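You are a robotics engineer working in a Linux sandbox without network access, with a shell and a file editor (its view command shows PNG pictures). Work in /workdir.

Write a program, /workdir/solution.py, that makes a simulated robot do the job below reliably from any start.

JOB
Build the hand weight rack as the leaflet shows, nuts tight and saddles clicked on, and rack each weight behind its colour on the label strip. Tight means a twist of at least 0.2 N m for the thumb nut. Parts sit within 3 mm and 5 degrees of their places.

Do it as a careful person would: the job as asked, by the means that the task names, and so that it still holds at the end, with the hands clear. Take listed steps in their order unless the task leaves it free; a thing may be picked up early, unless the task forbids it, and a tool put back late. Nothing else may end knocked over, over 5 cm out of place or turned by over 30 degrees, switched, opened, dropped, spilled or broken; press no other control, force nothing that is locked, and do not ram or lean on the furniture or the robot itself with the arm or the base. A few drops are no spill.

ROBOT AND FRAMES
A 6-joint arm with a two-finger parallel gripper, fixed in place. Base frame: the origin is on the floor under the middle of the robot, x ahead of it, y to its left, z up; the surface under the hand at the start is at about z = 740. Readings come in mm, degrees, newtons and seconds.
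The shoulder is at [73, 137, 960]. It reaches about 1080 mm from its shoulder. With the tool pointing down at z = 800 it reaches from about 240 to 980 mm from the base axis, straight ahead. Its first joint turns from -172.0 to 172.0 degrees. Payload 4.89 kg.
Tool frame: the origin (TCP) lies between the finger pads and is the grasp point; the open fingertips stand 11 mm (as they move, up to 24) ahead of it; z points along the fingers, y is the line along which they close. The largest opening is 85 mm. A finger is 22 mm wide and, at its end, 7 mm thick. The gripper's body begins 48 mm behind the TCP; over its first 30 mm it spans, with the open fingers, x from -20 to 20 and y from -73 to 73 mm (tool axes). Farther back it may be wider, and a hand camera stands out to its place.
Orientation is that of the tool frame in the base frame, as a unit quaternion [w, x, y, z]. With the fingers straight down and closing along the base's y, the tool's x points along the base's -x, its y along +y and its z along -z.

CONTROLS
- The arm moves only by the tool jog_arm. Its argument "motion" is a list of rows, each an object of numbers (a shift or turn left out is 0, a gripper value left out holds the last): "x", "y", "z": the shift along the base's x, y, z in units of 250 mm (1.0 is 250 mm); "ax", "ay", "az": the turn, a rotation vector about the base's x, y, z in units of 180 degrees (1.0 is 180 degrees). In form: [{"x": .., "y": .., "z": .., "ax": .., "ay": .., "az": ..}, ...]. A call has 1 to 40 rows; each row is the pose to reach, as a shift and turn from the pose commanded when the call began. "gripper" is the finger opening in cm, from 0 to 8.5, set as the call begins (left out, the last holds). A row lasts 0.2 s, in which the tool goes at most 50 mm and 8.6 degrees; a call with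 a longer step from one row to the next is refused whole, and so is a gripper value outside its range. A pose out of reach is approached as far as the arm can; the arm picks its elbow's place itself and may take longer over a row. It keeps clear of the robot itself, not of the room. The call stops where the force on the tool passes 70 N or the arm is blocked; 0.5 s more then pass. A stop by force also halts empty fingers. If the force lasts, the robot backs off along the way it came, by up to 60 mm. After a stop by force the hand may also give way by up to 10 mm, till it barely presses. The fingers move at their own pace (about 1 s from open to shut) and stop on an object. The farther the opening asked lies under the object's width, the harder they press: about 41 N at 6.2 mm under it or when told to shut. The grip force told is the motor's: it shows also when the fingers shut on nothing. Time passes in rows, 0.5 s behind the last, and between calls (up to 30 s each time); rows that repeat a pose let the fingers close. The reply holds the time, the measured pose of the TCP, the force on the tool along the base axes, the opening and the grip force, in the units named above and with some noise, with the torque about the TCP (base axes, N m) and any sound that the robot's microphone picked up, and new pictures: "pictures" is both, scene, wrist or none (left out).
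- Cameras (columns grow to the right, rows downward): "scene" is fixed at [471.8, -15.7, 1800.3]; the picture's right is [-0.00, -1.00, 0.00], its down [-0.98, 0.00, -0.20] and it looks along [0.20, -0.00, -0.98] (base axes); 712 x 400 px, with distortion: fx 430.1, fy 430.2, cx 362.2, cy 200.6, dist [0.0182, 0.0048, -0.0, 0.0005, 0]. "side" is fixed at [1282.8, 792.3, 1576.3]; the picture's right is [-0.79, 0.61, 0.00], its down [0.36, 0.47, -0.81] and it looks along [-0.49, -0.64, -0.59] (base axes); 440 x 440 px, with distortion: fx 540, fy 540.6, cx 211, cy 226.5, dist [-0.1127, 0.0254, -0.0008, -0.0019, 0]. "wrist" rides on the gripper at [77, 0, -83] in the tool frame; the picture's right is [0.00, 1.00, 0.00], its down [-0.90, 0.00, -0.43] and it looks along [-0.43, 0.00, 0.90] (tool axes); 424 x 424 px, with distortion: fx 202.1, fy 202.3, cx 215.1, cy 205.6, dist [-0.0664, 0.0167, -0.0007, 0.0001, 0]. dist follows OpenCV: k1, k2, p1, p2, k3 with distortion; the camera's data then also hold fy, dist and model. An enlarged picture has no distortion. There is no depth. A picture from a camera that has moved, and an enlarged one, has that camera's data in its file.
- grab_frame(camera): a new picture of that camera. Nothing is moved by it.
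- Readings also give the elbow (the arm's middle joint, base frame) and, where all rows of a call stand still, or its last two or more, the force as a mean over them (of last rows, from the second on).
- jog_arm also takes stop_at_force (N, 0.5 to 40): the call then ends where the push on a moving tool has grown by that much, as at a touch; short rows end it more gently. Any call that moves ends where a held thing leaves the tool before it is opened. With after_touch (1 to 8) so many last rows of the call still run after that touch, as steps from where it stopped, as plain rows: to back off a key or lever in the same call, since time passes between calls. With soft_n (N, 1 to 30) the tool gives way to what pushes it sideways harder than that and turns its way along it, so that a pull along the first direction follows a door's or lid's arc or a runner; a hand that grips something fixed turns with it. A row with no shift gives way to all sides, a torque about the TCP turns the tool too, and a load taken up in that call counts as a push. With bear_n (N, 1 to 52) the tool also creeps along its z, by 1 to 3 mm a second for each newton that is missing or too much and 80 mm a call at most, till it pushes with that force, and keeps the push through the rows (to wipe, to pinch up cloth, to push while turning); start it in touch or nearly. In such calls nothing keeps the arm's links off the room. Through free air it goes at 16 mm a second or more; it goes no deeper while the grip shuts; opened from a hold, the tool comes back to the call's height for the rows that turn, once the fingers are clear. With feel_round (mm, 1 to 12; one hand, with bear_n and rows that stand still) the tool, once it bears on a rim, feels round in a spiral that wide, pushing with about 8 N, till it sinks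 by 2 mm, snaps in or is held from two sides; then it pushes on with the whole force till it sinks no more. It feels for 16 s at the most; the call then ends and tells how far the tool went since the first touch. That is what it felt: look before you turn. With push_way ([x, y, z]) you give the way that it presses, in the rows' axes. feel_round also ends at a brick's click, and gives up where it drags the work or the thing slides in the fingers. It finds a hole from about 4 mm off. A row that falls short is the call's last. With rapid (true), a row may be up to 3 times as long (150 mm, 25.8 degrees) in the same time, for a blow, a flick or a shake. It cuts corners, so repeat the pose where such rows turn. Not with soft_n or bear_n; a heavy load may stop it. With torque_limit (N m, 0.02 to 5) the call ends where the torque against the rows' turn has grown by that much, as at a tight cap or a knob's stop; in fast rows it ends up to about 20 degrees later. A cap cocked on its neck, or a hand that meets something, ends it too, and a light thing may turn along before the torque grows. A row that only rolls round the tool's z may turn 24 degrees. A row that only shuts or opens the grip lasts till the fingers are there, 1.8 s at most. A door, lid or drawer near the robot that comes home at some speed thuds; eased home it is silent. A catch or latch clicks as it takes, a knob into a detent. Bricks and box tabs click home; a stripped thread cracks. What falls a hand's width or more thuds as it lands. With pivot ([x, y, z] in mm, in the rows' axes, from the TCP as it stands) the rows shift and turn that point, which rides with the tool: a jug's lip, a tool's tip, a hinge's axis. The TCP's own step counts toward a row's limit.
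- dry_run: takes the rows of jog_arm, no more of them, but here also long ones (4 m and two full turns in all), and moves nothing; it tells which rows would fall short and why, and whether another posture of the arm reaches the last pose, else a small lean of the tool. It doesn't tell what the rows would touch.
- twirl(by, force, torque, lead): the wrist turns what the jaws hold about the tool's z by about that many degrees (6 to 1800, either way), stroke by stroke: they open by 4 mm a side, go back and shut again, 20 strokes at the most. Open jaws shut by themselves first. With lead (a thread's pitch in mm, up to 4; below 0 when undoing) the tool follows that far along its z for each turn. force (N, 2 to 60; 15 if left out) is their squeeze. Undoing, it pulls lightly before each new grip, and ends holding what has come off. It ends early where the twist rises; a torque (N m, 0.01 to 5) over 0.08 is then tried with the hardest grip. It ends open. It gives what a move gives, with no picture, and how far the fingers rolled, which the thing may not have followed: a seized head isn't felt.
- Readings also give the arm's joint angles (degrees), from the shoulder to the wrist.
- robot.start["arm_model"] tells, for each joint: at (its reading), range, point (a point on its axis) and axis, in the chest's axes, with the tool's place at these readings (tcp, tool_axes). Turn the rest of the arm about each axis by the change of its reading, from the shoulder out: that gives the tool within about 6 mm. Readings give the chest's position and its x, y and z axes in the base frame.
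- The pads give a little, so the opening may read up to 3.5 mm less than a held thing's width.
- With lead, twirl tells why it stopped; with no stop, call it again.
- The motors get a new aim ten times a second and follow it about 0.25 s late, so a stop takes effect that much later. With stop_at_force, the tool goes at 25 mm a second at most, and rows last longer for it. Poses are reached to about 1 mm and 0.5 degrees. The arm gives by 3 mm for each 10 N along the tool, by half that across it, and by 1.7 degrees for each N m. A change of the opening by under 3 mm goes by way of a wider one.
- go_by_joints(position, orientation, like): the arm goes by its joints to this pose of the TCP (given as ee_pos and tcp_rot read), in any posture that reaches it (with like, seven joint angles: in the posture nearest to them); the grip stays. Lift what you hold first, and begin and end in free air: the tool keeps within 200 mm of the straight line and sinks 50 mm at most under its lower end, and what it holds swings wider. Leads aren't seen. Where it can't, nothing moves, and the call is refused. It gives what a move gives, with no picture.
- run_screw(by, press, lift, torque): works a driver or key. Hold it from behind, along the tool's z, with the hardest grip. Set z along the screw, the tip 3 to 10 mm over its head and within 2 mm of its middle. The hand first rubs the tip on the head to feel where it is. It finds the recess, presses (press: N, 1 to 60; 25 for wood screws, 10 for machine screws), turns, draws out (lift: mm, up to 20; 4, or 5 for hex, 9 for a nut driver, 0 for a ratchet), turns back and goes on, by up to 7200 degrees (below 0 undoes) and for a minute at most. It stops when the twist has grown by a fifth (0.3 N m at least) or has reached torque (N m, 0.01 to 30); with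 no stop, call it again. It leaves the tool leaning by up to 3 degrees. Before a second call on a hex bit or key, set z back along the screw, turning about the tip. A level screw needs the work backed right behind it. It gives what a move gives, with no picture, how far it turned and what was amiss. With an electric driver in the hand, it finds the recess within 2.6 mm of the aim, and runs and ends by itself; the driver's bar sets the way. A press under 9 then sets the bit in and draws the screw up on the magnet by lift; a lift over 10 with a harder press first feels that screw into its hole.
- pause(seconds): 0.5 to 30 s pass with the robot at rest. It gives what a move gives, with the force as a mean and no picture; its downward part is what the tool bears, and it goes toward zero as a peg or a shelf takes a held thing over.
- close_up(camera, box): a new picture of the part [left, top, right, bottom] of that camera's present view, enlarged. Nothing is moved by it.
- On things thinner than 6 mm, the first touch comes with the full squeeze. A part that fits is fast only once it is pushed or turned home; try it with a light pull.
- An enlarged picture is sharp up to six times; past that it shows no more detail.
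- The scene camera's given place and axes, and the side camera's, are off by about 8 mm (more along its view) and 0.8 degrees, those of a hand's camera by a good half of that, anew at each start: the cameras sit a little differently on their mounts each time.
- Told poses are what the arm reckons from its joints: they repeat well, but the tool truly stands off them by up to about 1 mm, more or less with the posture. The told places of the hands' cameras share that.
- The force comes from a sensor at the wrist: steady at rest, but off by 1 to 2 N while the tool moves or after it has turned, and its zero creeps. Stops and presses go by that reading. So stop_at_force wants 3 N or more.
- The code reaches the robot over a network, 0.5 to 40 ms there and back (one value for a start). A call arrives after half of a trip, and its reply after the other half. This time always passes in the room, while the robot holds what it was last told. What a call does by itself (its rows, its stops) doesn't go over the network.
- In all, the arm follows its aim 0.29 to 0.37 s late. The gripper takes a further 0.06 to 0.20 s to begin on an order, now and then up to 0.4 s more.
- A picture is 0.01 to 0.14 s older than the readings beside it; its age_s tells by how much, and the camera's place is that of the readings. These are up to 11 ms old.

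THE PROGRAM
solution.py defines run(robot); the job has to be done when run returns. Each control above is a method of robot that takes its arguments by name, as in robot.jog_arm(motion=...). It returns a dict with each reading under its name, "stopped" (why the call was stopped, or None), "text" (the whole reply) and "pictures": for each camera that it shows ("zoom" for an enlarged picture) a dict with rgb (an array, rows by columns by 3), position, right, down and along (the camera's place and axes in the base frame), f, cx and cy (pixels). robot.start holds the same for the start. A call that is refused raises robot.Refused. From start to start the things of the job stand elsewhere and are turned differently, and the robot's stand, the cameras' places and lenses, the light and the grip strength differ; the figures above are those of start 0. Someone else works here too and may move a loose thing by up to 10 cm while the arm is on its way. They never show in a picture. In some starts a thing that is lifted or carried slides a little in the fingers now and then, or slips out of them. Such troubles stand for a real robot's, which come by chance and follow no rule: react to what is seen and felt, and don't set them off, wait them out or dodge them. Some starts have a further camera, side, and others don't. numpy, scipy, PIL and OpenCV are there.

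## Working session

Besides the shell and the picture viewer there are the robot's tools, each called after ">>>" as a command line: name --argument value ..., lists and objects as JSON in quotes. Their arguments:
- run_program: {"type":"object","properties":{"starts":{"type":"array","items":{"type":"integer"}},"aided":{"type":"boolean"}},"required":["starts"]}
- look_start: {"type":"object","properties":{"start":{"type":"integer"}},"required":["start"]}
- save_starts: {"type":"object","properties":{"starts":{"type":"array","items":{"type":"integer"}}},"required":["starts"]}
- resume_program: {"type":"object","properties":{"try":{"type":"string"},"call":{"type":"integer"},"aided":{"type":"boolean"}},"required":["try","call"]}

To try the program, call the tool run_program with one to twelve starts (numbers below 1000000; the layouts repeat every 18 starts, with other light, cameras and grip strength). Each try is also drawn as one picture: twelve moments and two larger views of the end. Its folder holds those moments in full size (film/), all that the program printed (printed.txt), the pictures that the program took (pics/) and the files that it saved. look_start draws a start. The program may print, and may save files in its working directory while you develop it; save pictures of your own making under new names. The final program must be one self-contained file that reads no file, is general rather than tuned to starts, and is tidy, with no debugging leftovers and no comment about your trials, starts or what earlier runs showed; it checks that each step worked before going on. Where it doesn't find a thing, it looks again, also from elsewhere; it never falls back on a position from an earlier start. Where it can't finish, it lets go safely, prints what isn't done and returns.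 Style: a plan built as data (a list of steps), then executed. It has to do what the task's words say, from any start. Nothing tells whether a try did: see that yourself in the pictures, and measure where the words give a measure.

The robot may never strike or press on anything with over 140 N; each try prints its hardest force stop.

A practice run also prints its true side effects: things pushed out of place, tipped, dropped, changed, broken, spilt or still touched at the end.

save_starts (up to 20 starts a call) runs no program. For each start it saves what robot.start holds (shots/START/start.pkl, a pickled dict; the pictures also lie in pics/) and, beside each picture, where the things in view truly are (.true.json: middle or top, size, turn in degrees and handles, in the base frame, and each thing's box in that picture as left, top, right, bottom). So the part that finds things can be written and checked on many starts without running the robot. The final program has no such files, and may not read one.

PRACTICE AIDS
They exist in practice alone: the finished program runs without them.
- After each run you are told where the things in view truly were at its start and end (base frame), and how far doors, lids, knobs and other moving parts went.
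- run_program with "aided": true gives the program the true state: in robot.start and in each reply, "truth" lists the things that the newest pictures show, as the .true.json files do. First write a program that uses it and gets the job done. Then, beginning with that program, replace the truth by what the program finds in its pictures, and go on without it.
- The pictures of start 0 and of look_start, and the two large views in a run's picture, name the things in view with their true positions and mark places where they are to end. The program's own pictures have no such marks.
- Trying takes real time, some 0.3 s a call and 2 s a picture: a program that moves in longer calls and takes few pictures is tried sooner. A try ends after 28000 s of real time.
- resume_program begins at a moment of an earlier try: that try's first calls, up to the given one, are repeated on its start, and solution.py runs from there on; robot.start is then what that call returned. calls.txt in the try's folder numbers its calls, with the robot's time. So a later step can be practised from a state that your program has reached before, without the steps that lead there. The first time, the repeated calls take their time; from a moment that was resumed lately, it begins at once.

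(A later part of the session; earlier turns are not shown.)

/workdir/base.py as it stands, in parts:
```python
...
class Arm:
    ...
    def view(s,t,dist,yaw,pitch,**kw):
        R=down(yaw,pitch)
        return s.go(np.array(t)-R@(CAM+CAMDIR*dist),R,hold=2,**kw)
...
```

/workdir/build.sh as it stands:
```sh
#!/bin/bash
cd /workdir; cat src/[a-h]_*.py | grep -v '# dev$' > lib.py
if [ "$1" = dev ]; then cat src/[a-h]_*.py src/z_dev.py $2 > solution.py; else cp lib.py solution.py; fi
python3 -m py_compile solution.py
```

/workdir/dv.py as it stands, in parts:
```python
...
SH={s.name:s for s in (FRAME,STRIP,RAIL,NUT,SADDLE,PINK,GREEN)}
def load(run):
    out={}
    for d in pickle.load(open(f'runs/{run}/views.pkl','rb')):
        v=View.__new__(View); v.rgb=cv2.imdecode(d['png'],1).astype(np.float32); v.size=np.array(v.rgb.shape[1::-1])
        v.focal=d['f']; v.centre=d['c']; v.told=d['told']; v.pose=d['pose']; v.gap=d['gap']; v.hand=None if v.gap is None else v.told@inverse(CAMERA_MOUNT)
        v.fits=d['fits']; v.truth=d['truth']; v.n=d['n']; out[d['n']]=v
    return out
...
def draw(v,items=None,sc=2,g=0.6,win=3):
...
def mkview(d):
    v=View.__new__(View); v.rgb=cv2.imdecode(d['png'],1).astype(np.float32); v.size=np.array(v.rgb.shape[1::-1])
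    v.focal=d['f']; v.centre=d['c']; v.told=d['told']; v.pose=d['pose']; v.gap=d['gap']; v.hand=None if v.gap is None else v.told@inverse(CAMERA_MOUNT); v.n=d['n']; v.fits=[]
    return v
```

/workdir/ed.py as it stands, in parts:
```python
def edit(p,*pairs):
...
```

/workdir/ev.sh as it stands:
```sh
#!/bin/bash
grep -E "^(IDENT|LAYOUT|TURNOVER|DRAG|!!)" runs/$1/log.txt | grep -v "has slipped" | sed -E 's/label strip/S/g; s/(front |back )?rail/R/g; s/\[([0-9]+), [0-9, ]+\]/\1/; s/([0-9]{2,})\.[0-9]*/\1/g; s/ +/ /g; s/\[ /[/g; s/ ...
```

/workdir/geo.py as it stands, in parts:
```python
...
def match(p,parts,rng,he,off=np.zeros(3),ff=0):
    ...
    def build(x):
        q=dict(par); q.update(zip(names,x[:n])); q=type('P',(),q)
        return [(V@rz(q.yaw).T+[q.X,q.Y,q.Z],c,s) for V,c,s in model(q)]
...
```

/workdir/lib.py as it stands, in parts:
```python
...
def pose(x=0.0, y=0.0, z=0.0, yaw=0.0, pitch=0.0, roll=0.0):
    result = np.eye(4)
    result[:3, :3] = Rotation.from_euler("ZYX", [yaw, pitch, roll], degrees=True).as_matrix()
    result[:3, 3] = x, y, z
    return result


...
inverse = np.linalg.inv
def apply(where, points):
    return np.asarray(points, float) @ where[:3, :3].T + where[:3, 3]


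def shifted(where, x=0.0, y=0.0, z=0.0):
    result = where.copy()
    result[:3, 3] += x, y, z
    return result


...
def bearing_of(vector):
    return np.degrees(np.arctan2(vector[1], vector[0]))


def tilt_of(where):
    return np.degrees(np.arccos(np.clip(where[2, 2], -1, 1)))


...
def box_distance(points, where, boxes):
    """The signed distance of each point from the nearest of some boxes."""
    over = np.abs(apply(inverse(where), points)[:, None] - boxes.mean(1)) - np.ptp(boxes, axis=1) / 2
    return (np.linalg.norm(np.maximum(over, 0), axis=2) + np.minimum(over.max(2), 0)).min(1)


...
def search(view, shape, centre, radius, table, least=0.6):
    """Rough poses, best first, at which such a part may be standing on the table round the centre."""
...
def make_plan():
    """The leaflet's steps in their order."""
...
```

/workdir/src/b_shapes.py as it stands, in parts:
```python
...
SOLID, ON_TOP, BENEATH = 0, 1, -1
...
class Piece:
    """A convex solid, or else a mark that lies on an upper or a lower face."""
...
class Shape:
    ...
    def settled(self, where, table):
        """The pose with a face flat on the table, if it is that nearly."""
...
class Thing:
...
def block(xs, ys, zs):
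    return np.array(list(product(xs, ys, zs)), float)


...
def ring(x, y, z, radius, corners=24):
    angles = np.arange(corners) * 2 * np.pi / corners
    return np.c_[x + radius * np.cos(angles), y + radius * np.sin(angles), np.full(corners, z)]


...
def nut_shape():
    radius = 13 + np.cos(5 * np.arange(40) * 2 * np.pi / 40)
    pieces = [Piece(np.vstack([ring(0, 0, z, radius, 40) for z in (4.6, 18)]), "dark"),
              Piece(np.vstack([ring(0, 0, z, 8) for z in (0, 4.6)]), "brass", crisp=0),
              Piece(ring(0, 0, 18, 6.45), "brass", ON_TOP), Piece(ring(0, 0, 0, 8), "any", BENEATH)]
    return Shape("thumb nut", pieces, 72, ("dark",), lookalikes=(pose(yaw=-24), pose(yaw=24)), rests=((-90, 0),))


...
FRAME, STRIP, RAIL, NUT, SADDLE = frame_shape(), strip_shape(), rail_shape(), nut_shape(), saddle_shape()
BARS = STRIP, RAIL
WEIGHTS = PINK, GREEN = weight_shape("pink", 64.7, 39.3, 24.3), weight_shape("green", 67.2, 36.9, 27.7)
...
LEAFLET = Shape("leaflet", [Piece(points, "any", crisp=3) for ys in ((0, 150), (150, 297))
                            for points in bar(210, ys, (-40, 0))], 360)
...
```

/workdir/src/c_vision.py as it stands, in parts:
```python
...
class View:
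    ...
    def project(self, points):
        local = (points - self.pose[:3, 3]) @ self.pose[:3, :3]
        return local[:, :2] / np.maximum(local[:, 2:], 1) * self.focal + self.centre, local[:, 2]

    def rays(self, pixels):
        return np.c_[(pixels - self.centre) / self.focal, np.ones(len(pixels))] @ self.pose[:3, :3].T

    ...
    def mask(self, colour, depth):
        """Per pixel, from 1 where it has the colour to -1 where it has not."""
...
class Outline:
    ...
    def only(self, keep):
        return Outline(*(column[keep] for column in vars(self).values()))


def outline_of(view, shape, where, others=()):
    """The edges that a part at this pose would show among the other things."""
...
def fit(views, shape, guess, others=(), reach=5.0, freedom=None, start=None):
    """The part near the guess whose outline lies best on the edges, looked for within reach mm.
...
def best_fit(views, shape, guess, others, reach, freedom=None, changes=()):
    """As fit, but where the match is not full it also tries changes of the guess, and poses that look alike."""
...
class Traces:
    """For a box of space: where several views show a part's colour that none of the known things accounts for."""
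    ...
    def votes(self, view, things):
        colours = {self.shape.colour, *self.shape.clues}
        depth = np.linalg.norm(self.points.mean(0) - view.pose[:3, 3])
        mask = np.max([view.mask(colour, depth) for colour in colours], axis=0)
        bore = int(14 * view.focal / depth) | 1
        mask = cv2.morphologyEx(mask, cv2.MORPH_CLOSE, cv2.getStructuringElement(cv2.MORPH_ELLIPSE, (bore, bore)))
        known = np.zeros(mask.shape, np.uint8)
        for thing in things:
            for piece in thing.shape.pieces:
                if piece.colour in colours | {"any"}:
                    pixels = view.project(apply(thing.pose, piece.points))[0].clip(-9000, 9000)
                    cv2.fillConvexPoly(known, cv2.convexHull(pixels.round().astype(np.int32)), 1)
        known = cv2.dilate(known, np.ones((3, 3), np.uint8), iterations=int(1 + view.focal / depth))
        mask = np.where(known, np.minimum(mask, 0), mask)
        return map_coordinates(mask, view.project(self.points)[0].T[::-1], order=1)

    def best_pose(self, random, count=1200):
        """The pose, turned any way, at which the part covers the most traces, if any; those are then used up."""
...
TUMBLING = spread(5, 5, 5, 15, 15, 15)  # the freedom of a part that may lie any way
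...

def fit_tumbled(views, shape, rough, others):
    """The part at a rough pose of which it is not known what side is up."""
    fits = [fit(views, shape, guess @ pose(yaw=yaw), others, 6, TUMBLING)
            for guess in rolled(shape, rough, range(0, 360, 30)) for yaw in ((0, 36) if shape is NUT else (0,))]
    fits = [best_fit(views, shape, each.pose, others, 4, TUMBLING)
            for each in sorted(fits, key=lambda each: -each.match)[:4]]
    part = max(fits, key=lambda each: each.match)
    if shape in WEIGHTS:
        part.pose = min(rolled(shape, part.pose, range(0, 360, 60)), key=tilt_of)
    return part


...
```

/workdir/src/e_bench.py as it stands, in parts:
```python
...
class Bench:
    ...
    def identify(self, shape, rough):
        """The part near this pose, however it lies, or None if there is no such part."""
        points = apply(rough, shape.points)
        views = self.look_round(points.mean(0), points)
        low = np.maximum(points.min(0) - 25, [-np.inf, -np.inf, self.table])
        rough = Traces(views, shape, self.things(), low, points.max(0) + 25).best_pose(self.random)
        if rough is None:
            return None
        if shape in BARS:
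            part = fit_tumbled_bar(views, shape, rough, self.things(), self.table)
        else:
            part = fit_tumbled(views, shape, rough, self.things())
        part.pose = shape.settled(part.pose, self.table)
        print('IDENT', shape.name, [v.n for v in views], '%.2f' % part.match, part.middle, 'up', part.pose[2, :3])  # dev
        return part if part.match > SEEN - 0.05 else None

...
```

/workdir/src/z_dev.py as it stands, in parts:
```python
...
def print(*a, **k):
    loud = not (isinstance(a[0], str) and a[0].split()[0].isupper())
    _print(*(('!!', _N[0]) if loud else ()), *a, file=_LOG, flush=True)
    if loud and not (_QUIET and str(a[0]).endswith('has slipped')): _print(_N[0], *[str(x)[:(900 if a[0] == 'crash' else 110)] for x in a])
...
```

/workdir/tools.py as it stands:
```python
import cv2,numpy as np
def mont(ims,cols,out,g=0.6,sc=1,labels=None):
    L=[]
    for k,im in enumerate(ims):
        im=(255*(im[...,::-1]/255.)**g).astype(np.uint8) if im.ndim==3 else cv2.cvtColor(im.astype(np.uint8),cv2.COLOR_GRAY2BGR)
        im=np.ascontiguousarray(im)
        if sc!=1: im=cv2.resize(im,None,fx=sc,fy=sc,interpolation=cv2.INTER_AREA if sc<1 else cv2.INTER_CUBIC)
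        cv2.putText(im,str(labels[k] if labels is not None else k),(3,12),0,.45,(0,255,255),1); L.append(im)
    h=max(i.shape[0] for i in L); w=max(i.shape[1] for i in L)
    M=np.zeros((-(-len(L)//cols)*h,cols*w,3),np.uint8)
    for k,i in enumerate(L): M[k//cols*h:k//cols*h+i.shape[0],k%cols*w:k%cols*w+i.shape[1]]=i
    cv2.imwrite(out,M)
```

```bash
cd /workdir
for s in 225 227 228 233; do echo == $s; n=$(grep -n "^!!.*fell short" runs/020_start$s/log.txt | head -1 | cut -d: -f1); head -$n runs/020_start$s/log.txt | grep -E "^(JOG|CALL.*jog)" | awk '/^CALL/{c++} /^JOG/{if(prev!~/^CALL/){last=$0; c=0; buf=""}} {if(c>=1&&c<=1)buf=buf"\n"$0; prev=$0} END{print last buf; print prev}' | sed -E 's/ +/ /g; s/F \[[^]]*\] M \[[^]]*\]//' | cut -c1-400; done
```

```text
== 225
JOG 933 travel move follow [ 436. -297. 812.] y168 t60 by [-0.27 0.89 -9.09] err [0.17 0.61 0.59] [ 0.03 -0.24 -0.22] gap 32.9 F [3.2, -6.4, -0.3]
CALL 934 jog_arm {'gripper': 8.2} t 1873.5 [436.1, -296.5, 812.5]  gap 82.1 0.0 
JOG 934 lay_out take grip [ 436. -297. 812.] y168 t60 by [0. 0. 0.] err [0. 0. 0.] [0. 0. 0.] gap 82.1 F [3.5, -6.5, -0.1]
JOG 939 reach_round move follow [ 450. -300. 804.] y168 t60 by [16.73 -3.7 -9.26] err [-16.63 3.7 9.26] [ 0.02 -0.22 -0.17] gap 56.8 F [3.1, -6.5, 0.0]
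== 227
JOG 672 look_round move follow [ 53. -699. 960.] y-91 t41 by [-165.52 -91.8 -32.54] err [0.32 0.1 0.14] [ 0.23 -0.18 -0.19] gap 25.8 F [0.6, -1.6, -1.5]
CALL 674 jog_arm {} t 1220.4 [-50.4, -638.5, 980.1]  gap 25.8 0.0 ["out of reach, approached as far as the arm can: row 5 (row 5: the arm would meet the robot's body; short by 15.0 mm and 3.0 degrees)"]
JOG 674 look_round move follow [ -51. -639. 980.] y-88 t32 by [-163.5 94.84 32.37] err [ 59.6 -34.44 -11.77] [ 9.67 12.28 2.74] gap 25.8 F [0.1, -1.8, -1.7]
JOG 684 look_at_ends move follow [ -48. -639. 981.] y-88 t31 by [518.5 274.67 -51.18] err [-518.5 -274.67 51.08] [ 13.34 -29.28 43.98] gap 25.8 F [-0.5, -1.7, -1.7]
== 228
JOG 462 look_round move follow [-146. -696. 990.] y-89 t36 by [-160.86 56.84 26.99] err [-0.44 -0.54 0.01] [-0.04 0.2 0.09] gap 26.0 F [0.8, -5.6, -5.7]
CALL 464 jog_arm {} t 925.6 [-135.5, -684.7, 989.7]  gap 26.0 0.1 ["out of reach, approached as far as the arm can: row 1 (row 1: the arm would meet the robot's body; short by 29.0 mm and 3.0 degrees)"]
JOG 464 look_round move follow [-136. -685. 990.] y-89 t36 by [339.11 406.02 -30.11] err [-329.11 -394.62 30.01] [ -2.52 -34.7 -28.96] gap 26.0 F [-0.1, -5.4, -5.7]
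JOG 679 look_at_ends move follow [-135. -684. 989.] y-89 t36 by [605.33 228.3 -59.29] err [-605.33 -228.3 59.29] [ -0.14 -36.33 40.71] gap 26.0 F [0.6, -5.1, -5.4]
== 233
JOG 509 look_round move follow [ 23. -736. 993.] y-93 t29 by [156.47 -50.23 1.46] err [ 0.23 -0.17 0.44] [-0.11 0.37 0.19] gap 25.9 F [-0.8, 0.4, -0.9]
CALL 511 jog_arm {} t 949.0 [-115.2, -685.3, 1017.9]  gap 25.9 0.0 ["out of reach, approached as far as the arm can: row 6 (row 6: the arm would meet the robot's body; short by 26.0 mm and 6.0 degrees)"]
JOG 511 look_round move follow [-115. -685. 1018.] y-90 t33 by [-161.38 60.77 29.32] err [22.98 -9.17 -4.32] [2.37 4.75 0.52] gap 25.9 F [-0.6, 0.9, -0.1]
JOG 567 look_at_ends move follow [-115. -685. 1018.] y-90 t33 by [595.62 206.95 -88.2 ] err [-595.62 -206.95 88.2 ] [ 2.91 -33.65 40.05] gap 25.9 F [-0.9, 0.8, -0.1]
```

```bash
cd /workdir && grep -E "^(JOG|CALL) (93[5-9]|94[0-2]|95[5-9]|96[01]) " runs/020_start225/log.txt | sed -E 's/ +/ /g; s/F \[[^]]*\] M \[[^]]*\]//; s/out of reach, approached as far as the arm can//; s/ gap [0-9.]+ F.*//' | cut -c1-190; python3 - <<'E'
import pickle
s=pickle.load(open('/workdir/shots/0/start.pkl','rb'))
print(s['arm_model']); print(s['joint angles'])
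E
```

```text
CALL 936 jog_arm {'gripper': 5.65} t 1880.6 [436.1, -296.5, 812.5]  gap 56.8 0.0 
JOG 936 take reach_round grip [ 436. -296. 813.] y168 t60 by [0. 0. 0.] err [0. 0. 0.] [ 0.01 -0.05 0.01]
CALL 937 jog_arm {} t 1881.6 [450.4, -300.3, 803.4]  gap 56.8 0.0 [": row 1 (row 1: the arm would meet the robot's body; short by 20.0 mm and 0.0 degrees)"]
JOG 937 reach_round move follow [ 450. -300. 804.] y168 t60 by [ 30.93 -7.6 -18.26] err [-16.63 3.8 9.16] [ 0.12 -0.23 -0.12]
CALL 938 jog_arm {} t 1882.5 [450.3, -300.4, 803.5]  gap 56.8 0.2 [": row 1 (row 1: the arm would meet the robot's body; short by 19.0 mm and 0.0 degrees)"]
JOG 938 reach_round move follow [ 450. -300. 804.] y168 t60 by [16.63 -3.8 -9.16] err [-16.73 3.7 9.26] [ 0.02 -0.22 -0.17]
CALL 939 jog_arm {} t 1883.3 [450.4, -300.4, 803.5]  gap 56.8 0.0 [": row 1 (row 1: the arm would meet the robot's body; short by 19.0 mm and 0.0 degrees)"]
JOG 939 reach_round move follow [ 450. -300. 804.] y168 t60 by [16.73 -3.7 -9.26] err [-16.63 3.7 9.26] [ 0.02 -0.22 -0.17]
JOG 940 withdraw move follow [ 399. -289. 834.] y168 t60 by [-50.94 10.78 29.81] err [-0.56 0.02 0.29] [-0.35 0.19 0.19]
CALL 941 jog_arm {} t 1886.2 [398.8, -288.5, 873.5]  gap 56.8 0.1 [": row 2 (row 2: the arm would meet the robot's body; short by 24.0 mm and 0.0 degrees)"]
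JOG 941 rise move follow [ 398. -288. 874.] y168 t60 by [ 0. 0. 95.72] err [ -0.1 1.1 -55.82] [ 0.1 -0.01 0.06]
CALL 942 jog_arm {} t 1887.1 [399.0, -288.5, 875.3]  gap 56.8 0.0 [": row 1 (row 1: the arm would meet the robot's body; short by 26.0 mm and 0.0 degrees)"]
JOG 942 rise move follow [ 399. -288. 875.] y168 t60 by [ 0.1 -1.1 55.82] err [ 0.1 1.1 -54.02] [ 0.1 -0.01 0.06]
CALL 955 jog_arm {'gripper': 5.6} t 1926.5 [440.8, -298.5, 810.0]  gap 55.9 0.1 
JOG 955 take reach_round grip [ 441. -298. 810.] y168 t60 by [0. 0. 0.] err [0. 0. 0.] [-0.01 -0.02 0.01]
CALL 956 jog_arm {} t 1927.3 [449.6, -299.4, 804.9]  gap 55.9 0.1 [": row 1 (row 1: the arm would meet the robot's body; short by 25.0 mm and 0.0 degrees)"]
JOG 956 reach_round move follow [ 449. -299. 805.] y168 t60 by [ 29.61 -6.12 -17.94] err [-20.81 5.22 12.84] [-0.08 -0.02 0.05]
CALL 957 jog_arm {} t 1928.2 [449.6, -299.4, 804.9]  gap 55.9 0.1 [": row 1 (row 1: the arm would meet the robot's body; short by 25.0 mm and 0.0 degrees)"]
JOG 957 reach_round move follow [ 449. -299. 805.] y168 t60 by [ 20.81 -5.22 -12.84] err [-20.81 5.22 12.84] [-0.08 -0.02 0.05]
CALL 958 jog_arm {} t 1929.0 [449.6, -299.4, 804.9]  gap 55.9 0.0 [": row 1 (row 1: the arm would meet the robot's body; short by 25.0 mm and 0.0 degrees)"]
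JOG 958 reach_round move follow [ 449. -299. 805.] y168 t60 by [ 20.81 -5.22 -12.84] err [-20.81 5.22 12.84] [-0.08 -0.02 0.05]
JOG 959 withdraw move follow [ 399. -290. 835.] y168 t60 by [-50.88 10.64 29.97] err [ 0.88 -0.94 -0.07] [0. 0. 0.]
CALL 960 jog_arm {} t 1932.0 [398.5, -289.0, 870.0]  gap 55.9 0.1 [": row 2 (row 2: the arm would meet the robot's body; short by 28.0 mm and 0.0 degrees)"]
JOG 960 rise move follow [ 398. -289. 870.] y168 t60 by [ 0. 0. 94.61] err [ -1.1 0.7 -59.41] [ 0.05 -0.06 -0.11]
CALL 961 jog_arm {} t 1932.8 [398.6, -289.1, 870.1]  gap 55.9 0.1 [": row 1 (row 1: the arm would meet the robot's body; short by 30.0 mm and 0.0 degrees)"]
JOG 961 rise move follow [ 398. -289. 870.] y168 t60 by [ 1.1 -0.7 59.41] err [ -1. 0.6 -59.31] [ 0.01 0.1 -0.01]
{'at': [-5.39, 0.65, 0.0, 105.0, 105.71, 90.08, -5.29], 'range': [[-170.0, 170.0], [-95.0, 112.0], [0.0, 0.0], [2.0, 164.0], [-66.0, 273.0], [-170.0, 170.0], [-175.0, 175.0]], 'point': [[60.0, 0.0, 0.0], [73.0, 137.4, 0.0], [73.0, 137.4, 0.0], [65.4, 6.5, 425.0], [441.2, -28.9, 319.3], [453.2, 97.5, 319.3], [552.8, 88.0, 219.4]], 'axis': [[0.0, 0.0, 1.0], [0.0939, 0.9956, 0.0], [0.0, 0.0, 0.0], [0.0939, 0.9956, 0.0], [-0.0939, -0.9956, 0.0], [-0.9956, 0.0939, -0.0012], [0.001, -0.0014, -1.0]], 'slides': [False, False, False, False, False, False, False], 'tcp': [553.0, 87.8, 77.4], 'tool_axes': [[-1.0, 0.0017, -0.001], [0.0017, 1.0, -0.0014], [0.001, -0.0014, -1.0]]}
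[-5.4, 0.6, 0.0, 105.0, 105.7, 90.1, -5.3]
```

```bash
cd /workdir && for r in runs/0{05,07,14,18,19,20}_*; do [ -f $r/log.txt ] && awk -v r=${r#runs/} '/^CALL.*gripper.: 0.0\}/{g++} /^!!.* drop /{d=$2} /^!!.*(has slipped|left the tool|does not sit)/{ if ($2-d>4) {s=$0; sub(/^!! /,"",s); sub(/:.*/,"",s); printf "%s: %s (g%d) | ", r, s, g}; d=$2 }' $r/log.txt; done | sed 's/_start/_/g' | cut -c1-1500; echo; grep -h "^HELD" runs/0{14,18,19,20}_*/log.txt | python3 -c "
import sys,re,collections
d=collections.defaultdict(list)
for l in sys.stdin:
    n=re.match(r'HELD ([a-z ]+) ',l).group(1); v=[float(x) for x in re.findall(r'-?\d+\.\d*(?:e-?\d+)?',l)]
    d[n].append(max(map(abs,v[1:4]))>1.5 or max(map(abs,v[4:7]))>3)
print({k:(sum(v),len(v)) for k,v in d.items()})"
```

```text
007_0: 164 front rail (g2) | 007_12: 96 label strip (g1) | 007_12: 314 saddle 1 on the front rail (g7) | 007_12: 1122 saddle 4 on the front rail (g16) | 014_182: 282 label strip (g2) | 014_190: 231 back rail (g3) | 014_191: 107 label strip (g1) | 018_199: 508 back rail (g9) | 018_200: 176 label strip (g4) | 018_201: 461 front rail (g13) | 020_232: 300 nut on the front rail (g7) | 

{'label strip': (9, 47), 'rail': (5, 71), 'thumb nut': (2, 27), 'saddle': (4, 215), 'pink weight': (1, 17), 'green weight': (1, 18)}
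```

```bash
cd /workdir && cat dv.py; sed -i 's/s\/label strip\/S\/g;/s\/label strip\/S\/g; s\/(thumb nut|nut on the [a-z]+ rail)\/N\/g; s\/saddle( . on the [a-z]+ rail)?\/Sd\/g; s\/(pink|green) weight( in place .)?\/W\/g;/' ev.sh; for s in 229 232; do W=520 ./ev.sh 020_start$s; done; grep -E "^FIT (27[0-9]|29[0-9])" runs/020_start229/log.txt | grep -v "fit_tumbled" | cut -c1-110 | head -5
```

```text
import pickle,sys,cv2,numpy as np
import lib
from lib import *
from tools import mont
np.set_printoptions(precision=2, suppress=True, linewidth=200)
SH={s.name:s for s in (FRAME,STRIP,RAIL,NUT,SADDLE,PINK,GREEN)}
def load(run):
    out={}
    for d in pickle.load(open(f'runs/{run}/views.pkl','rb')):
        v=View.__new__(View); v.rgb=cv2.imdecode(d['png'],1).astype(np.float32); v.size=np.array(v.rgb.shape[1::-1])
        v.focal=d['f']; v.centre=d['c']; v.told=d['told']; v.pose=d['pose']; v.gap=d['gap']; v.hand=None if v.gap is None else v.told@inverse(CAMERA_MOUNT)
        v.fits=d['fits']; v.truth=d['truth']; v.n=d['n']; out[d['n']]=v
    return out
def oth(f): return [Thing(SH[n],p) for n,p in f['others'] if n in SH]
def draw(v,items=None,sc=2,g=0.6,win=3):
    im=(255*(v.rgb/255)**g).astype(np.uint8); im=cv2.resize(im,None,fx=sc,fy=sc,interpolation=cv2.INTER_CUBIC)
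    if items is None: items=[(SH[f['shape']],f['pose'],oth(f)) for f in v.fits if f['shape'] in SH]
    for sh,p,o in items:
        ol=outline_of(v,sh,p,o)
        if not len(ol.points): continue
        off=edge_offsets(v,ol,win)
        for px,e in zip(ol.pixels,off):
            c=(255,0,0) if not np.isfinite(e) else (0,255,255) if abs(e)<1 else (255,0,255)
            cv2.circle(im,tuple(np.round(((px+.5)*sc-.5)*16).astype(int)),12,c,-1,cv2.LINE_AA,4)
    return im
if __name__=='__main__':
    V=load(sys.argv[1]); ns=[int(a) for a in sys.argv[2].split(',')]
    sc=float(sys.argv[3]) if len(sys.argv)>3 else 1.5
    cols=int(sys.argv[4]) if len(sys.argv)>4 else min(len(ns),2 if len(ns)<=4 else 3)
    mont([draw(V[n],[] if len(sys.argv)>5 else None,sc=sc) for n in ns],cols,'v/a.png',1,1,ns)
def mkview(d):
    v=View.__new__(View); v.rgb=cv2.imdecode(d['png'],1).astype(np.float32); v.size=np.array(v.rgb.shape[1::-1])
    v.focal=d['f']; v.centre=d['c']; v.told=d['told']; v.pose=d['pose']; v.gap=d['gap']; v.hand=None if v.gap is None else v.told@inverse(CAMERA_MOUNT); v.n=d['n']; v.fits=[]
    return v
!! 214 drop N tilt [-24 -134 77] | ID N 233 0.55 [670 29 745] up [-0. -0.01 1.] | LAY N 0 | !! 272 N: the N is no longer where it lay | ID N 290 0.55 [670 29 745] up [-0.01 -0. 1.] | LAY N 0 | !! 299 N: the N is no longer where it lay | ID N 317 0.59 [670 29 745] up [0.01 0.01 1.] | LAY N 0 | !! 326 N: the N is no longer where it lay | ID N 344 0.53 [670 29 744] up [0.02 -0.01 1.] | LAY N 0 | !! 353 N: the N is no longer where it lay | ID N 371 0.54 [670 29 745] up [-0. -0.01 1.] | LAY N 0 | !! 380 N: the N is no l

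!! 238 drop N tilt [-208 -31 107] | ID N 257 0.60 [682 -61 744] up [-0.03 0. 1.] | !! 276 N: the N was not grasped as meant | !! 300 N: a move was stopped (stopped in row 10: t | LAY N 0 | !! 342 N: the N is no longer where it lay | ID N 360 0.55 [682 -61 745] up [-0.01 -0. 1.] | LAY N 0 | !! 369 N: the N is no longer where it lay | ID N 387 0.59 [682 -61 744] up [0.03 -0.01 1.] | LAY N 0 | !! 396 N: the N is no longer where it lay | ID N 414 0.59 [682 -61 745] up [0.03 -0.01 1.] | LAY N 0 | !! 423 N: the N is no l

FIT 272 take examine thumb nut 0.67 [-0.51  0.29 -0.  ] [ 0.    0.   -0.16]
FIT 276,278 do measure_frame frame 0.77 [ 0.08  0.1  -0.01] [ 0.   -0.   -0.03]
FIT 299 take examine thumb nut 0.69 [ 0.09 -0.35 -0.  ] [ 0.01  0.   -0.47]
```

```bash
cd /workdir && export OMP_NUM_THREADS=1 && python3 - <<'E'
from dv import *
V=load('020_start229'); W=load('020_start232')
ims=[draw(V[n],[],sc=0.7) for n in (290,291,292,293)]+[draw(W[n],[],sc=0.7) for n in (360,361,362,363)]
mont(ims,4,'v/a.png',1,1,list(range(8)))
for v in (V[290],W[360]):
    for t in v.truth:
        if 'nut' in t['name']: print({k:t[k] for k in t if k not in('box','boxes')})
E
```

```text
Traceback (most recent call last):
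  File "<stdin>", line 3, in <module>
KeyError: 291
```

View /workdir/v/a.png

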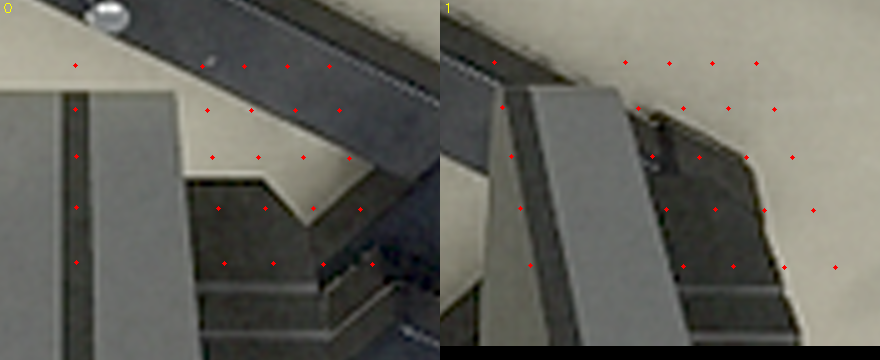

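```bash
cd /workdir && export OMP_NUM_THREADS=1 && python3 - <<'E'
from dv import *
V=load('020_start229'); W=load('020_start232')
ims=[draw(V[n],[],sc=0.5) for n in (290,292,294,296)]+[draw(W[n],[],sc=0.5) for n in (360,362,364,366)]
mont(ims,4,'v/a.png',1,1,list(range(8)))
for v in (V[290],W[360]):
    for t in v.truth:
        if 'nut' in str(t): print(str(t)[:400])
E
```

```text
{'name': 'thumb nut', 'centre': [671.0, 28.0, 749.0], 'size': [27.0, 26.0, 18.0], 'yaw': 116.0, 'tilt': 180, 'foot_top_z': [740.0, 758.0]}
{'name': 'thumb nut', 'centre': [641.0, -289.0, 815.0], 'size': [27.0, 26.0, 18.0], 'yaw': 162.0, 'tilt': 0, 'foot_top_z': [806.0, 824.0]}
{'name': 'thumb nut', 'centre': [656.0, -153.0, 815.0], 'size': [27.0, 26.0, 18.0], 'yaw': -165.0, 'tilt': 0, 'foot_top_z': [806.0, 824.0]}
{'name': 'thumb nut', 'centre': [681.0, -62.0, 749.0], 'size': [27.0, 26.0, 18.0], 'yaw': 119.0, 'tilt': 180, 'foot_top_z': [740.0, 758.0]}
```

View /workdir/v/a.png

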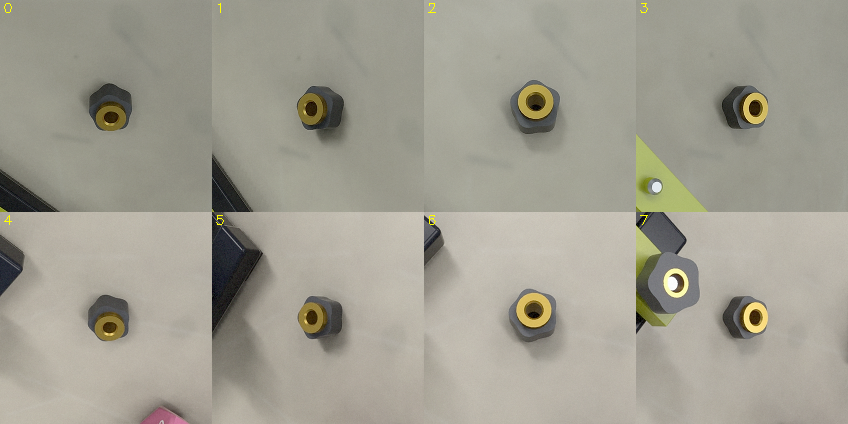

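```bash
cd /workdir && export OMP_NUM_THREADS=1 && cat > mk2.py <<'E'
# collects the look_round view sets after each drop of a small part -> small.pkl
import pickle,re,sys,numpy as np
from lib import *
np.set_printoptions(precision=0, suppress=True, linewidth=200)
out=[]
for run in sys.argv[1:]:
    L=open(f'runs/{run}/log.txt').read().splitlines(); V={d['n']:d for d in pickle.load(open(f'runs/{run}/views.pkl','rb'))}; S=pickle.load(open(f'runs/{run}/states.pkl','rb'))
    drops=[(int(l.split()[1]),re.search(r'drop (.*) (tilt|plain)',l).group(1)) for l in L if re.match(r'!! \d+ drop',l)]
    looks=sorted({int(l.split()[1])+1 for l in L if re.match(r'JOG \d+ look_round move',l)}&set(V))
    for i,(n,name) in enumerate(drops):
        end=min([int(l.split(' call ')[1].split()[0]) for l in L if l.startswith('STEP') and int(l.split(' call ')[1].split()[0])>n]+[9999])
        st=S[min(k for k in S if k>=n)]; F=np.array(st['frame'])
        ls=[k for k in looks if n<k<end]; sets=[]; k=0
        while k+4<=len(ls): sets.append(ls[k:k+4]); k+=4
        plan=make_plan(); known=[F@np.array(p)@pose(*plan[j].shape.middle) for j,p in st['built'].items()]+[np.array(p)@pose(z=12) for _,p in st['loose']]
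        key={'thumb nut':'nut','saddle':'saddle'}.get(name,'hand weight'); tr=None
        for k in sorted(V):
            if n<k<end and not tr:
                for t in V[k]['truth'] or []:
                    if key in t['name'] and 'frame' not in t['name'] and min(np.linalg.norm(p[:2,3]-t['centre'][:2]) for p in known)>8: tr=t
        keep=lambda d:{a:d[a] for a in d if a!='fits'}
        out.append(dict(run=run,n=n,name=name,state=st,truth=tr,sets=[[keep(V[k]) for k in s] for s in sets[:14]]))
        ids=[l for l in L if l.startswith('IDENT') and n<int(re.search(r'\[(\d+)',l).group(1))<end]
        print(len(out)-1,run[-3:],n,name[:6],tr and (apply(inverse(F),tr['centre']).astype(int).tolist(),tr['tilt']),len(sets),end-n,end=' | ')
pickle.dump(out,open('small.pkl','wb'))
E
python3 mk2.py $(ls runs | grep ^020)
```

```text
0 224 220 thumb  ([-209, -108, 12], 90) 8 186 | 1 224 432 thumb  ([-280, -25, 8], 180) 6 149 | 2 224 606 saddle ([-22, -64, 47], 90) 32 310 | 3 224 1040 saddle ([-28, -72, 47], 90) 32 319 | 4 225 224 thumb  ([-182, -250, 13], 90) 6 119 | 5 225 369 thumb  ([-26, -128, 13], 90) 12 281 | 6 225 676 saddle ([-109, -191, 14], 0) 2 48 | 7 225 905 saddle ([216, -28, 16], 90) 2 9094 | 8 226 214 thumb  ([-215, -251, 9], 0) 2 50 | 9 226 291 thumb  ([84, 19, 9], 0) 0 37 | 10 226 355 saddle ([44, -226, 16], 90) 4 205 | 11 226 600 saddle ([107, -28, 106], 0) 32 350 | 12 226 1296 pink w ([-109, -2, 101], 13) 2 71 | 13 226 1492 green  ([104, 0, 70], 57) 6 8507 | 14 227 239 thumb  ([-164, -104, 12], 90) 2 74 | 15 227 340 thumb  ([-109, 221, -727], 90) 32 350 | 16 228 226 thumb  ([-251, -126, 8], 0) 2 51 | 17 228 299 thumb  ([138, 17, 8], 180) 28 386 | 18 229 214 thumb  ([76, 163, 8], 180) 2 50 | 19 229 529 saddle ([-307, 1, 13], 0) 2 243 | 20 229 673 saddle ([71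, 14, 13], 0) 2 99 | 21 229 928 pink w ([107, 128, 20], 120) 0 31 | 22 229 1215 green  None 6 8784 | 23 230 222 thumb  ([-221, -225, 9], 0) 0 61 | 24 230 312 thumb  ([-222, -29, 9], 0) 16 306 | 25 230 646 saddle ([-119, 20, 26], 90) 62 871 | 26 230 1107 saddle ([-119, 20, 26], 90) 30 410 | 27 231 222 thumb  ([-242, -65, 8], 0) 2 53 | 28 231 299 thumb  ([134, -44, 8], 180) 64 582 | 29 231 903 saddle ([158, -144, 13], 0) 0 163 | 30 231 1188 saddle ([29, 135, 13], 180) 55 8811 | 31 232 238 thumb  ([-250, -86, 8], 180) 2 96 | 32 232 559 saddle ([-21, -73, 47], 90) 32 545 | 33 232 1137 saddle ([-21, -79, 47], 90) 55 8862 | 34 233 242 thumb  ([-223, -30, 9], 0) 2 53 | 35 233 323 thumb  ([139, 53, 27], 0) 22 259 | 
```

```bash
cd /workdir && export OMP_NUM_THREADS=1 && cat > sb.py <<'E'
# small-part benchmark: python3 sb.py hunt|ident [cases]
import pickle,sys,time
from dv import *
C=pickle.load(open('small.pkl','rb')); PLAN=make_plan()
def things(c):
    s=c['state']; F=np.array(s['frame'])
    return [Thing(FRAME,F)]+[Thing(PLAN[j].shape,F@np.array(p)) for j,p in s['built'].items()]+[Thing(SH[n],np.array(p)) for n,p in s['loose']]+[Thing(LEAFLET,np.array(s['leaflet']))]
def aim(vs):
    A=np.zeros((3,3));b=np.zeros(3)
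    for v in vs:
        r=v.rays(v.size[None]/2)[0]; r/=np.linalg.norm(r); P=np.eye(3)-np.outer(r,r); A+=P; b+=P@v.pose[:3,3]
    return np.linalg.solve(A,b)
def idviews(c):
    for s in c['sets']:
        vs=[mkview(d) for d in s]
        if vs[0].focal>300 and np.linalg.norm(aim(vs)-c['truth']['centre'])<30: return vs
if __name__=='__main__':
  for i in [int(a) for a in sys.argv[2:]] or range(len(C)):
    c=C[i]
    if not c['truth'] or not c['sets'] or c['truth']['centre'][2]<700: continue
    sh=SH[c['name']]; T=things(c); tr=np.array(c['truth']['centre']); table=T[0].pose[2,3]; R=np.random.default_rng(0)
    if sys.argv[1]=='hunt':
        vs=[mkview(d) for d in c['sets'][0]]; spot=np.r_[np.mean([v.pose[:2,3] for v in vs],0),table]
        t=Traces(vs,sh,T,spot-[260,260,0],spot+[260,260,150]); rs=[t.best_pose(R) for _ in range(6)]
        d=[np.linalg.norm(apply(r,sh.middle)-tr) if r is not None else 999 for r in rs]
        print(i,sh.name[:2],'#%d/%d %.0f'%(np.argmin(d),sum(x!=999 for x in d),min(d)),end=' | ',flush=True)
    else:
        vs=idviews(c)
        if not vs: continue
        r=Traces(vs,sh,T,np.maximum(tr-sh.size.max()/2-25,[-9e9,-9e9,table]),tr+sh.size.max()/2+25).best_pose(R)
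        if r is None: print(i,'NONE',end=' | '); continue
        p=fit_tumbled(vs,sh,r,T,table); p.pose=sh.settled(p.pose,table); d=np.linalg.norm(p.middle-tr); dt=tilt_of(p.pose)-c['truth']['tilt']
        print(i,sh.name[:2],'%.2f'%p.match,'' if d<2.5 and abs(dt)<5 else 'BAD %.0f t%.0f/%d'%(d,tilt_of(p.pose),c['truth']['tilt']),end='| ',flush=True)
  print()
E
python3 - <<'E'
from ed import edit
edit('c_vision.py',
('        known = np.zeros(mask.shape, np.uint8)\n','        known = cv2.dilate('),
'''        known = np.zeros(mask.shape, np.uint8)
        pieces = [(apply(thing.pose, piece.points), piece.colour in colours | {"any", "hole"})
                  for thing in things for piece in thing.shape.pieces if piece.kind * thing.pose[2, 2] >= 0]
        for points, alike in sorted(pieces, key=lambda piece: piece[0][:, 2].mean()):
            pixels = view.project(points)[0].clip(-9000, 9000)
            cv2.fillConvexPoly(known, cv2.convexHull(pixels.round().astype(np.int32)), int(alike))
''',
('def fit_tumbled(','    if shape in WEIGHTS:'),
'''def likelihood(part, others, table):
    """The part's match, less something for how deep it would sit in the table or in other things."""
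    points = apply(part.pose, part.shape.points)
    room = [box_distance(points, other.pose, other.shape.boxes) for other in others]
    return part.match - 0.04 * np.clip(-np.min(room + [points[:, 2] - table]) - 1.5, 0, 6)


def fit_tumbled(views, shape, rough, others, table):
    """The part at a rough pose of which it is not known what side is up."""
    def merit(part):
        return likelihood(part, others, table)

    fits = [fit(views, shape, guess @ pose(yaw=yaw), others, 6, TUMBLING)
            for guess in rolled(shape, rough, range(0, 360, 30)) for yaw in ((0, 36) if shape is NUT else (0,))]
    part = max((best_fit(views, shape, each.pose, others, 4, TUMBLING) for each in sorted(fits, key=merit)[-4:]),
               key=merit)
''')
edit('e_bench.py',
('        if shape in BARS:\n            part = fit_tumbled_bar','        part.pose = shape.settled'),
'''        part = (fit_tumbled_bar if shape in BARS else fit_tumbled)(views, shape, rough, self.things(), self.table)
''')
E
./build.sh; (python3 sb.py hunt > /tmp/a.txt 2>&1 & python3 sb.py ident > /tmp/b.txt 2>&1; wait); cat /tmp/a.txt /tmp/b.txt
```

```text
0 th #0/6 1 | 1 th #0/6 4 | 2 sa #0/6 11 | 3 sa #0/6 6 | 4 th #0/6 4 | 5 th #0/6 6 | 6 sa #0/6 2 | 7 sa #0/6 4 | 8 th #0/6 2 | 10 sa #0/6 1 | 11 sa #4/6 95 | 12 pi #0/1 8 | 13 gr #0/1 4 | 14 th #0/6 1 | 16 th #0/6 3 | 17 th #0/6 12 | 18 th #0/6 2 | 19 sa #5/6 180 | 20 sa #0/6 6 | 24 th #0/6 5 | 25 sa #0/6 15 | 26 sa #0/6 14 | 27 th #0/6 4 | 28 th #5/6 41 | 30 sa #0/6 11 | 31 th #0/6 4 | 32 sa #0/6 12 | 33 sa #1/6 81 | 34 th #0/6 3 | 35 th #0/6 80 | 
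0 th 0.61 | 1 th 0.55 BAD 2 t167/180| 2 sa 0.19 BAD 21 t58/90| 3 sa 0.41 BAD 7 t103/90| 4 th 0.41 BAD 3 t165/90| 5 th 0.70 | 6 sa 0.89 | 7 sa 0.80 | 8 th 0.83 | 10 sa 0.72 | 12 pi 0.84 | 13 gr 0.85 | 14 th 0.40 BAD 1 t60/90| 16 th 0.92 | 17 th 0.17 BAD 34 t157/180| 18 th 0.45 | 20 sa 0.12 BAD 11 t172/0| 24 th 0.29 BAD 2 t70/0| 25 sa 0.17 BAD 20 t85/90| 26 sa 0.15 BAD 16 t175/90| 27 th 0.87 | 30 sa 0.30 BAD 15 t155/180| 31 th 0.60 BAD 4 t2/180| 34 th 0.84 | 
```

```bash
cd /workdir && export OMP_NUM_THREADS=1 && python3 - <<'E'
from sb import *
ims=[]
for i in (4,24,17,2,20,30):
    for v in idviews(C[i]):
        im=draw(v,[],sc=1); h=im.shape[0]; im=im[h//6:-h//6,h//6:-h//6]; ims.append(cv2.resize(im,(150,150),interpolation=cv2.INTER_AREA))
mont(ims,8,'v/a.png',1,1,list(range(24)))
E
```

```text
(no output)
```

View /workdir/v/a.png

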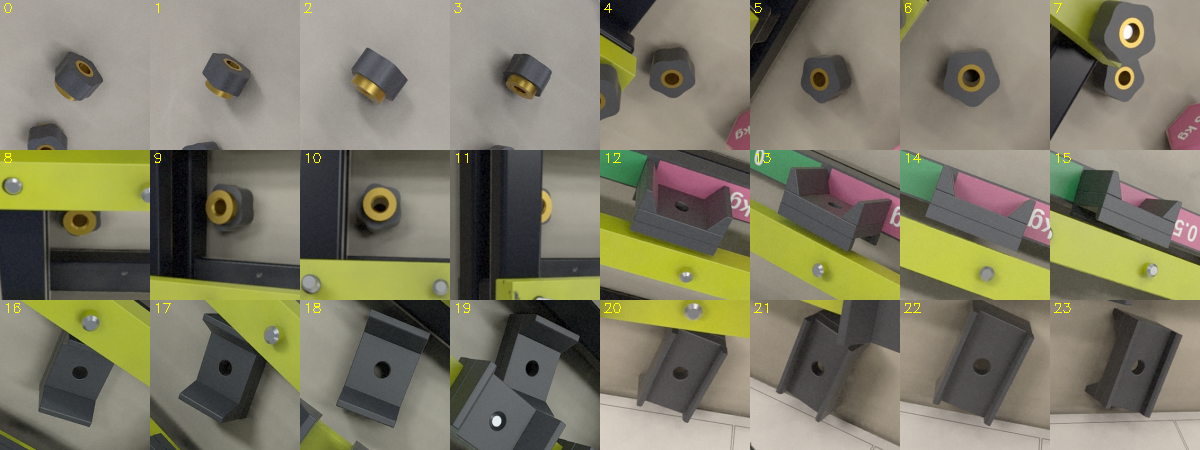

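```bash
cd /workdir && export OMP_NUM_THREADS=1 && python3 - <<'E'
from ed import edit
edit('c_vision.py',
('def fit_tumbled(','    if shape in WEIGHTS:'),
'''def edge_maps(view, blur):
    """For each of 16 directions and each pixel: how clearly the picture grows lighter that way nearby."""
    light = cv2.GaussianBlur(np.log(view.rgb.max(2) + 12), (0, 0), 1.2)
    down, right = np.gradient(light)
    maps = []
    for angle in np.arange(16) * np.pi / 8:
        rise = right * np.cos(angle) + down * np.sin(angle)
        edges = (np.clip(rise / 0.04, 0, 1) * (rise > 0.92 * np.hypot(right, down))).astype(np.float32)
        maps.append(cv2.blur(cv2.dilate(edges ** 2, np.ones((blur, blur), np.uint8)), (blur, blur)))
    return np.array(maps)


def likely_poses(views, shape, point, others, table):
    """Tries a small part at all turns and at all places round the point; gives the poses that lie on most edges."""
    middles = point + block(*[np.arange(-18, 19, 2)] * 3)
    room = np.min([box_distance(middles, other.pose, other.shape.boxes) for other in others], axis=0)
    middles = middles[(np.minimum(room, middles[:, 2] - table) > 7) & (np.linalg.norm(middles - point, axis=1) < 20)]
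    maps = [edge_maps(view, int(2.5 * view.focal / np.linalg.norm(point - view.pose[:3, 3])) | 1) for view in views]
    shifts = [view.project(middles)[0] - view.project(point[None])[0] for view in views]
    found = []
    for yaw, tilt, spin in product(range(0, 360, 20), range(0, 181, 30), np.arange(4) * shape.symmetry / 4):
        where = pose(*point, yaw, tilt) @ pose(*-shape.middle, spin)
        scores = np.zeros(len(middles))
        for view, edges, shift in zip(views, maps, shifts):
            outline = outline_of(view, shape, where)
            outline = outline.only(np.s_[::len(outline.points) // 50 + 1])
            ways = bearing_of(outline.normals.T) + 180 * (outline.colours == "brass")
            x, y = np.clip(outline.pixels + shift[:, None] + 0.5, 0, view.size - 1).astype(int).T
            scores += edges[np.round(ways / 22.5).astype(int)[:, None] % 16, y, x].mean(0)
        found += [(scores[k], shifted(where, *(middles[k] - point))) for k in np.argsort(scores)[-1:]]
    return [where for _, where in sorted(found, key=lambda each: -each[0])[:24]]


def fit_tumbled(views, shape, rough, others, table):
    """The part at a rough pose of which it is not known what side is up."""
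    def merit(part):
        return likelihood(part, others, table)

    guesses = rolled(shape, rough, range(0, 360, 30))
    if shape not in WEIGHTS:
        guesses += likely_poses(views, shape, apply(rough, shape.middle), others, table)
    fits = sorted((fit(views, shape, guess, others, 6, TUMBLING) for guess in guesses), key=merit)
    part = max((best_fit(views, shape, each.pose, others, 3, TUMBLING) for each in fits[-5:]), key=merit)
''')
edit('b_shapes.py','Piece(ring(0, 0, 0, 8), "any", BENEATH)]\n    return Shape("thumb','Piece(ring(0, 0, 0, 8), "brass", BENEATH)]\n    return Shape("thumb')
s=open('sb.py').read().replace("        print(i,sh.name[:2],'%.2f'","        pickle.dump(p.pose,open(f'/tmp/p{i}.pkl','wb'))\n        print(i,sh.name[:2],'%.2f'"); open('sb.py','w').write(s)
E
cat > sbi.sh <<'E'
export OMP_NUM_THREADS=1; cd /workdir; ./build.sh; (python3 sb.py ident 0 1 2 3 4 5 6 7 8 10 12 13 > /tmp/a.txt 2>&1 & python3 sb.py ident 14 16 17 18 20 24 25 26 27 30 31 34 > /tmp/b.txt 2>&1; wait); cat /tmp/a.txt /tmp/b.txt
E
time bash sbi.sh
```

```text
0 th 0.61 | 1 th 0.54 | 2 sa 0.57 BAD 4 t84/90| 3 sa 0.72 | 4 th 0.74 | 5 th 0.71 | 6 sa 0.89 | 7 sa 0.80 | 8 th 0.84 | 10 sa 0.72 | 12 pi 0.85 | 13 gr 0.85 | 
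14 th 0.67 | 16 th 0.92 | 17 th 0.19 BAD 33 t90/180| 18 th 0.55 BAD 4 t1/180| 20 sa 0.83 | 24 th 0.85 | 25 sa 0.61 | 26 sa 0.66 | 27 th 0.88 | 30 sa 0.85 | 31 th 0.48 | 34 th 0.84 | 
real	5m8.288s
user	9m52.177s
sys	0m2.727s
```

```bash
cd /workdir && export OMP_NUM_THREADS=1 && python3 - <<'E'
from sb import *
ims=[]
for i,ks in ((31,(0,2)),(1,(1,)),(4,(2,)),(2,(0,))):
    p=pickle.load(open(f'/tmp/p{i}.pkl','rb')); sh=SH[C[i]['name']]; vs=idviews(C[i])
    for k in ks:
        v=vs[k]; im=draw(v,[(sh,p,things(C[i]))],sc=3); px=v.project(apply(p,sh.points))[0]*3; c=px.mean(0).astype(int); r=int(np.ptp(px,axis=0).max()*.62)
        ims.append(cv2.resize(im[c[1]-r:c[1]+r,c[0]-r:c[0]+r],(250,250),interpolation=cv2.INTER_AREA))
mont(ims,5,'v/a.png',1,1,list(range(5)))
E
```

```text
(no output)
```

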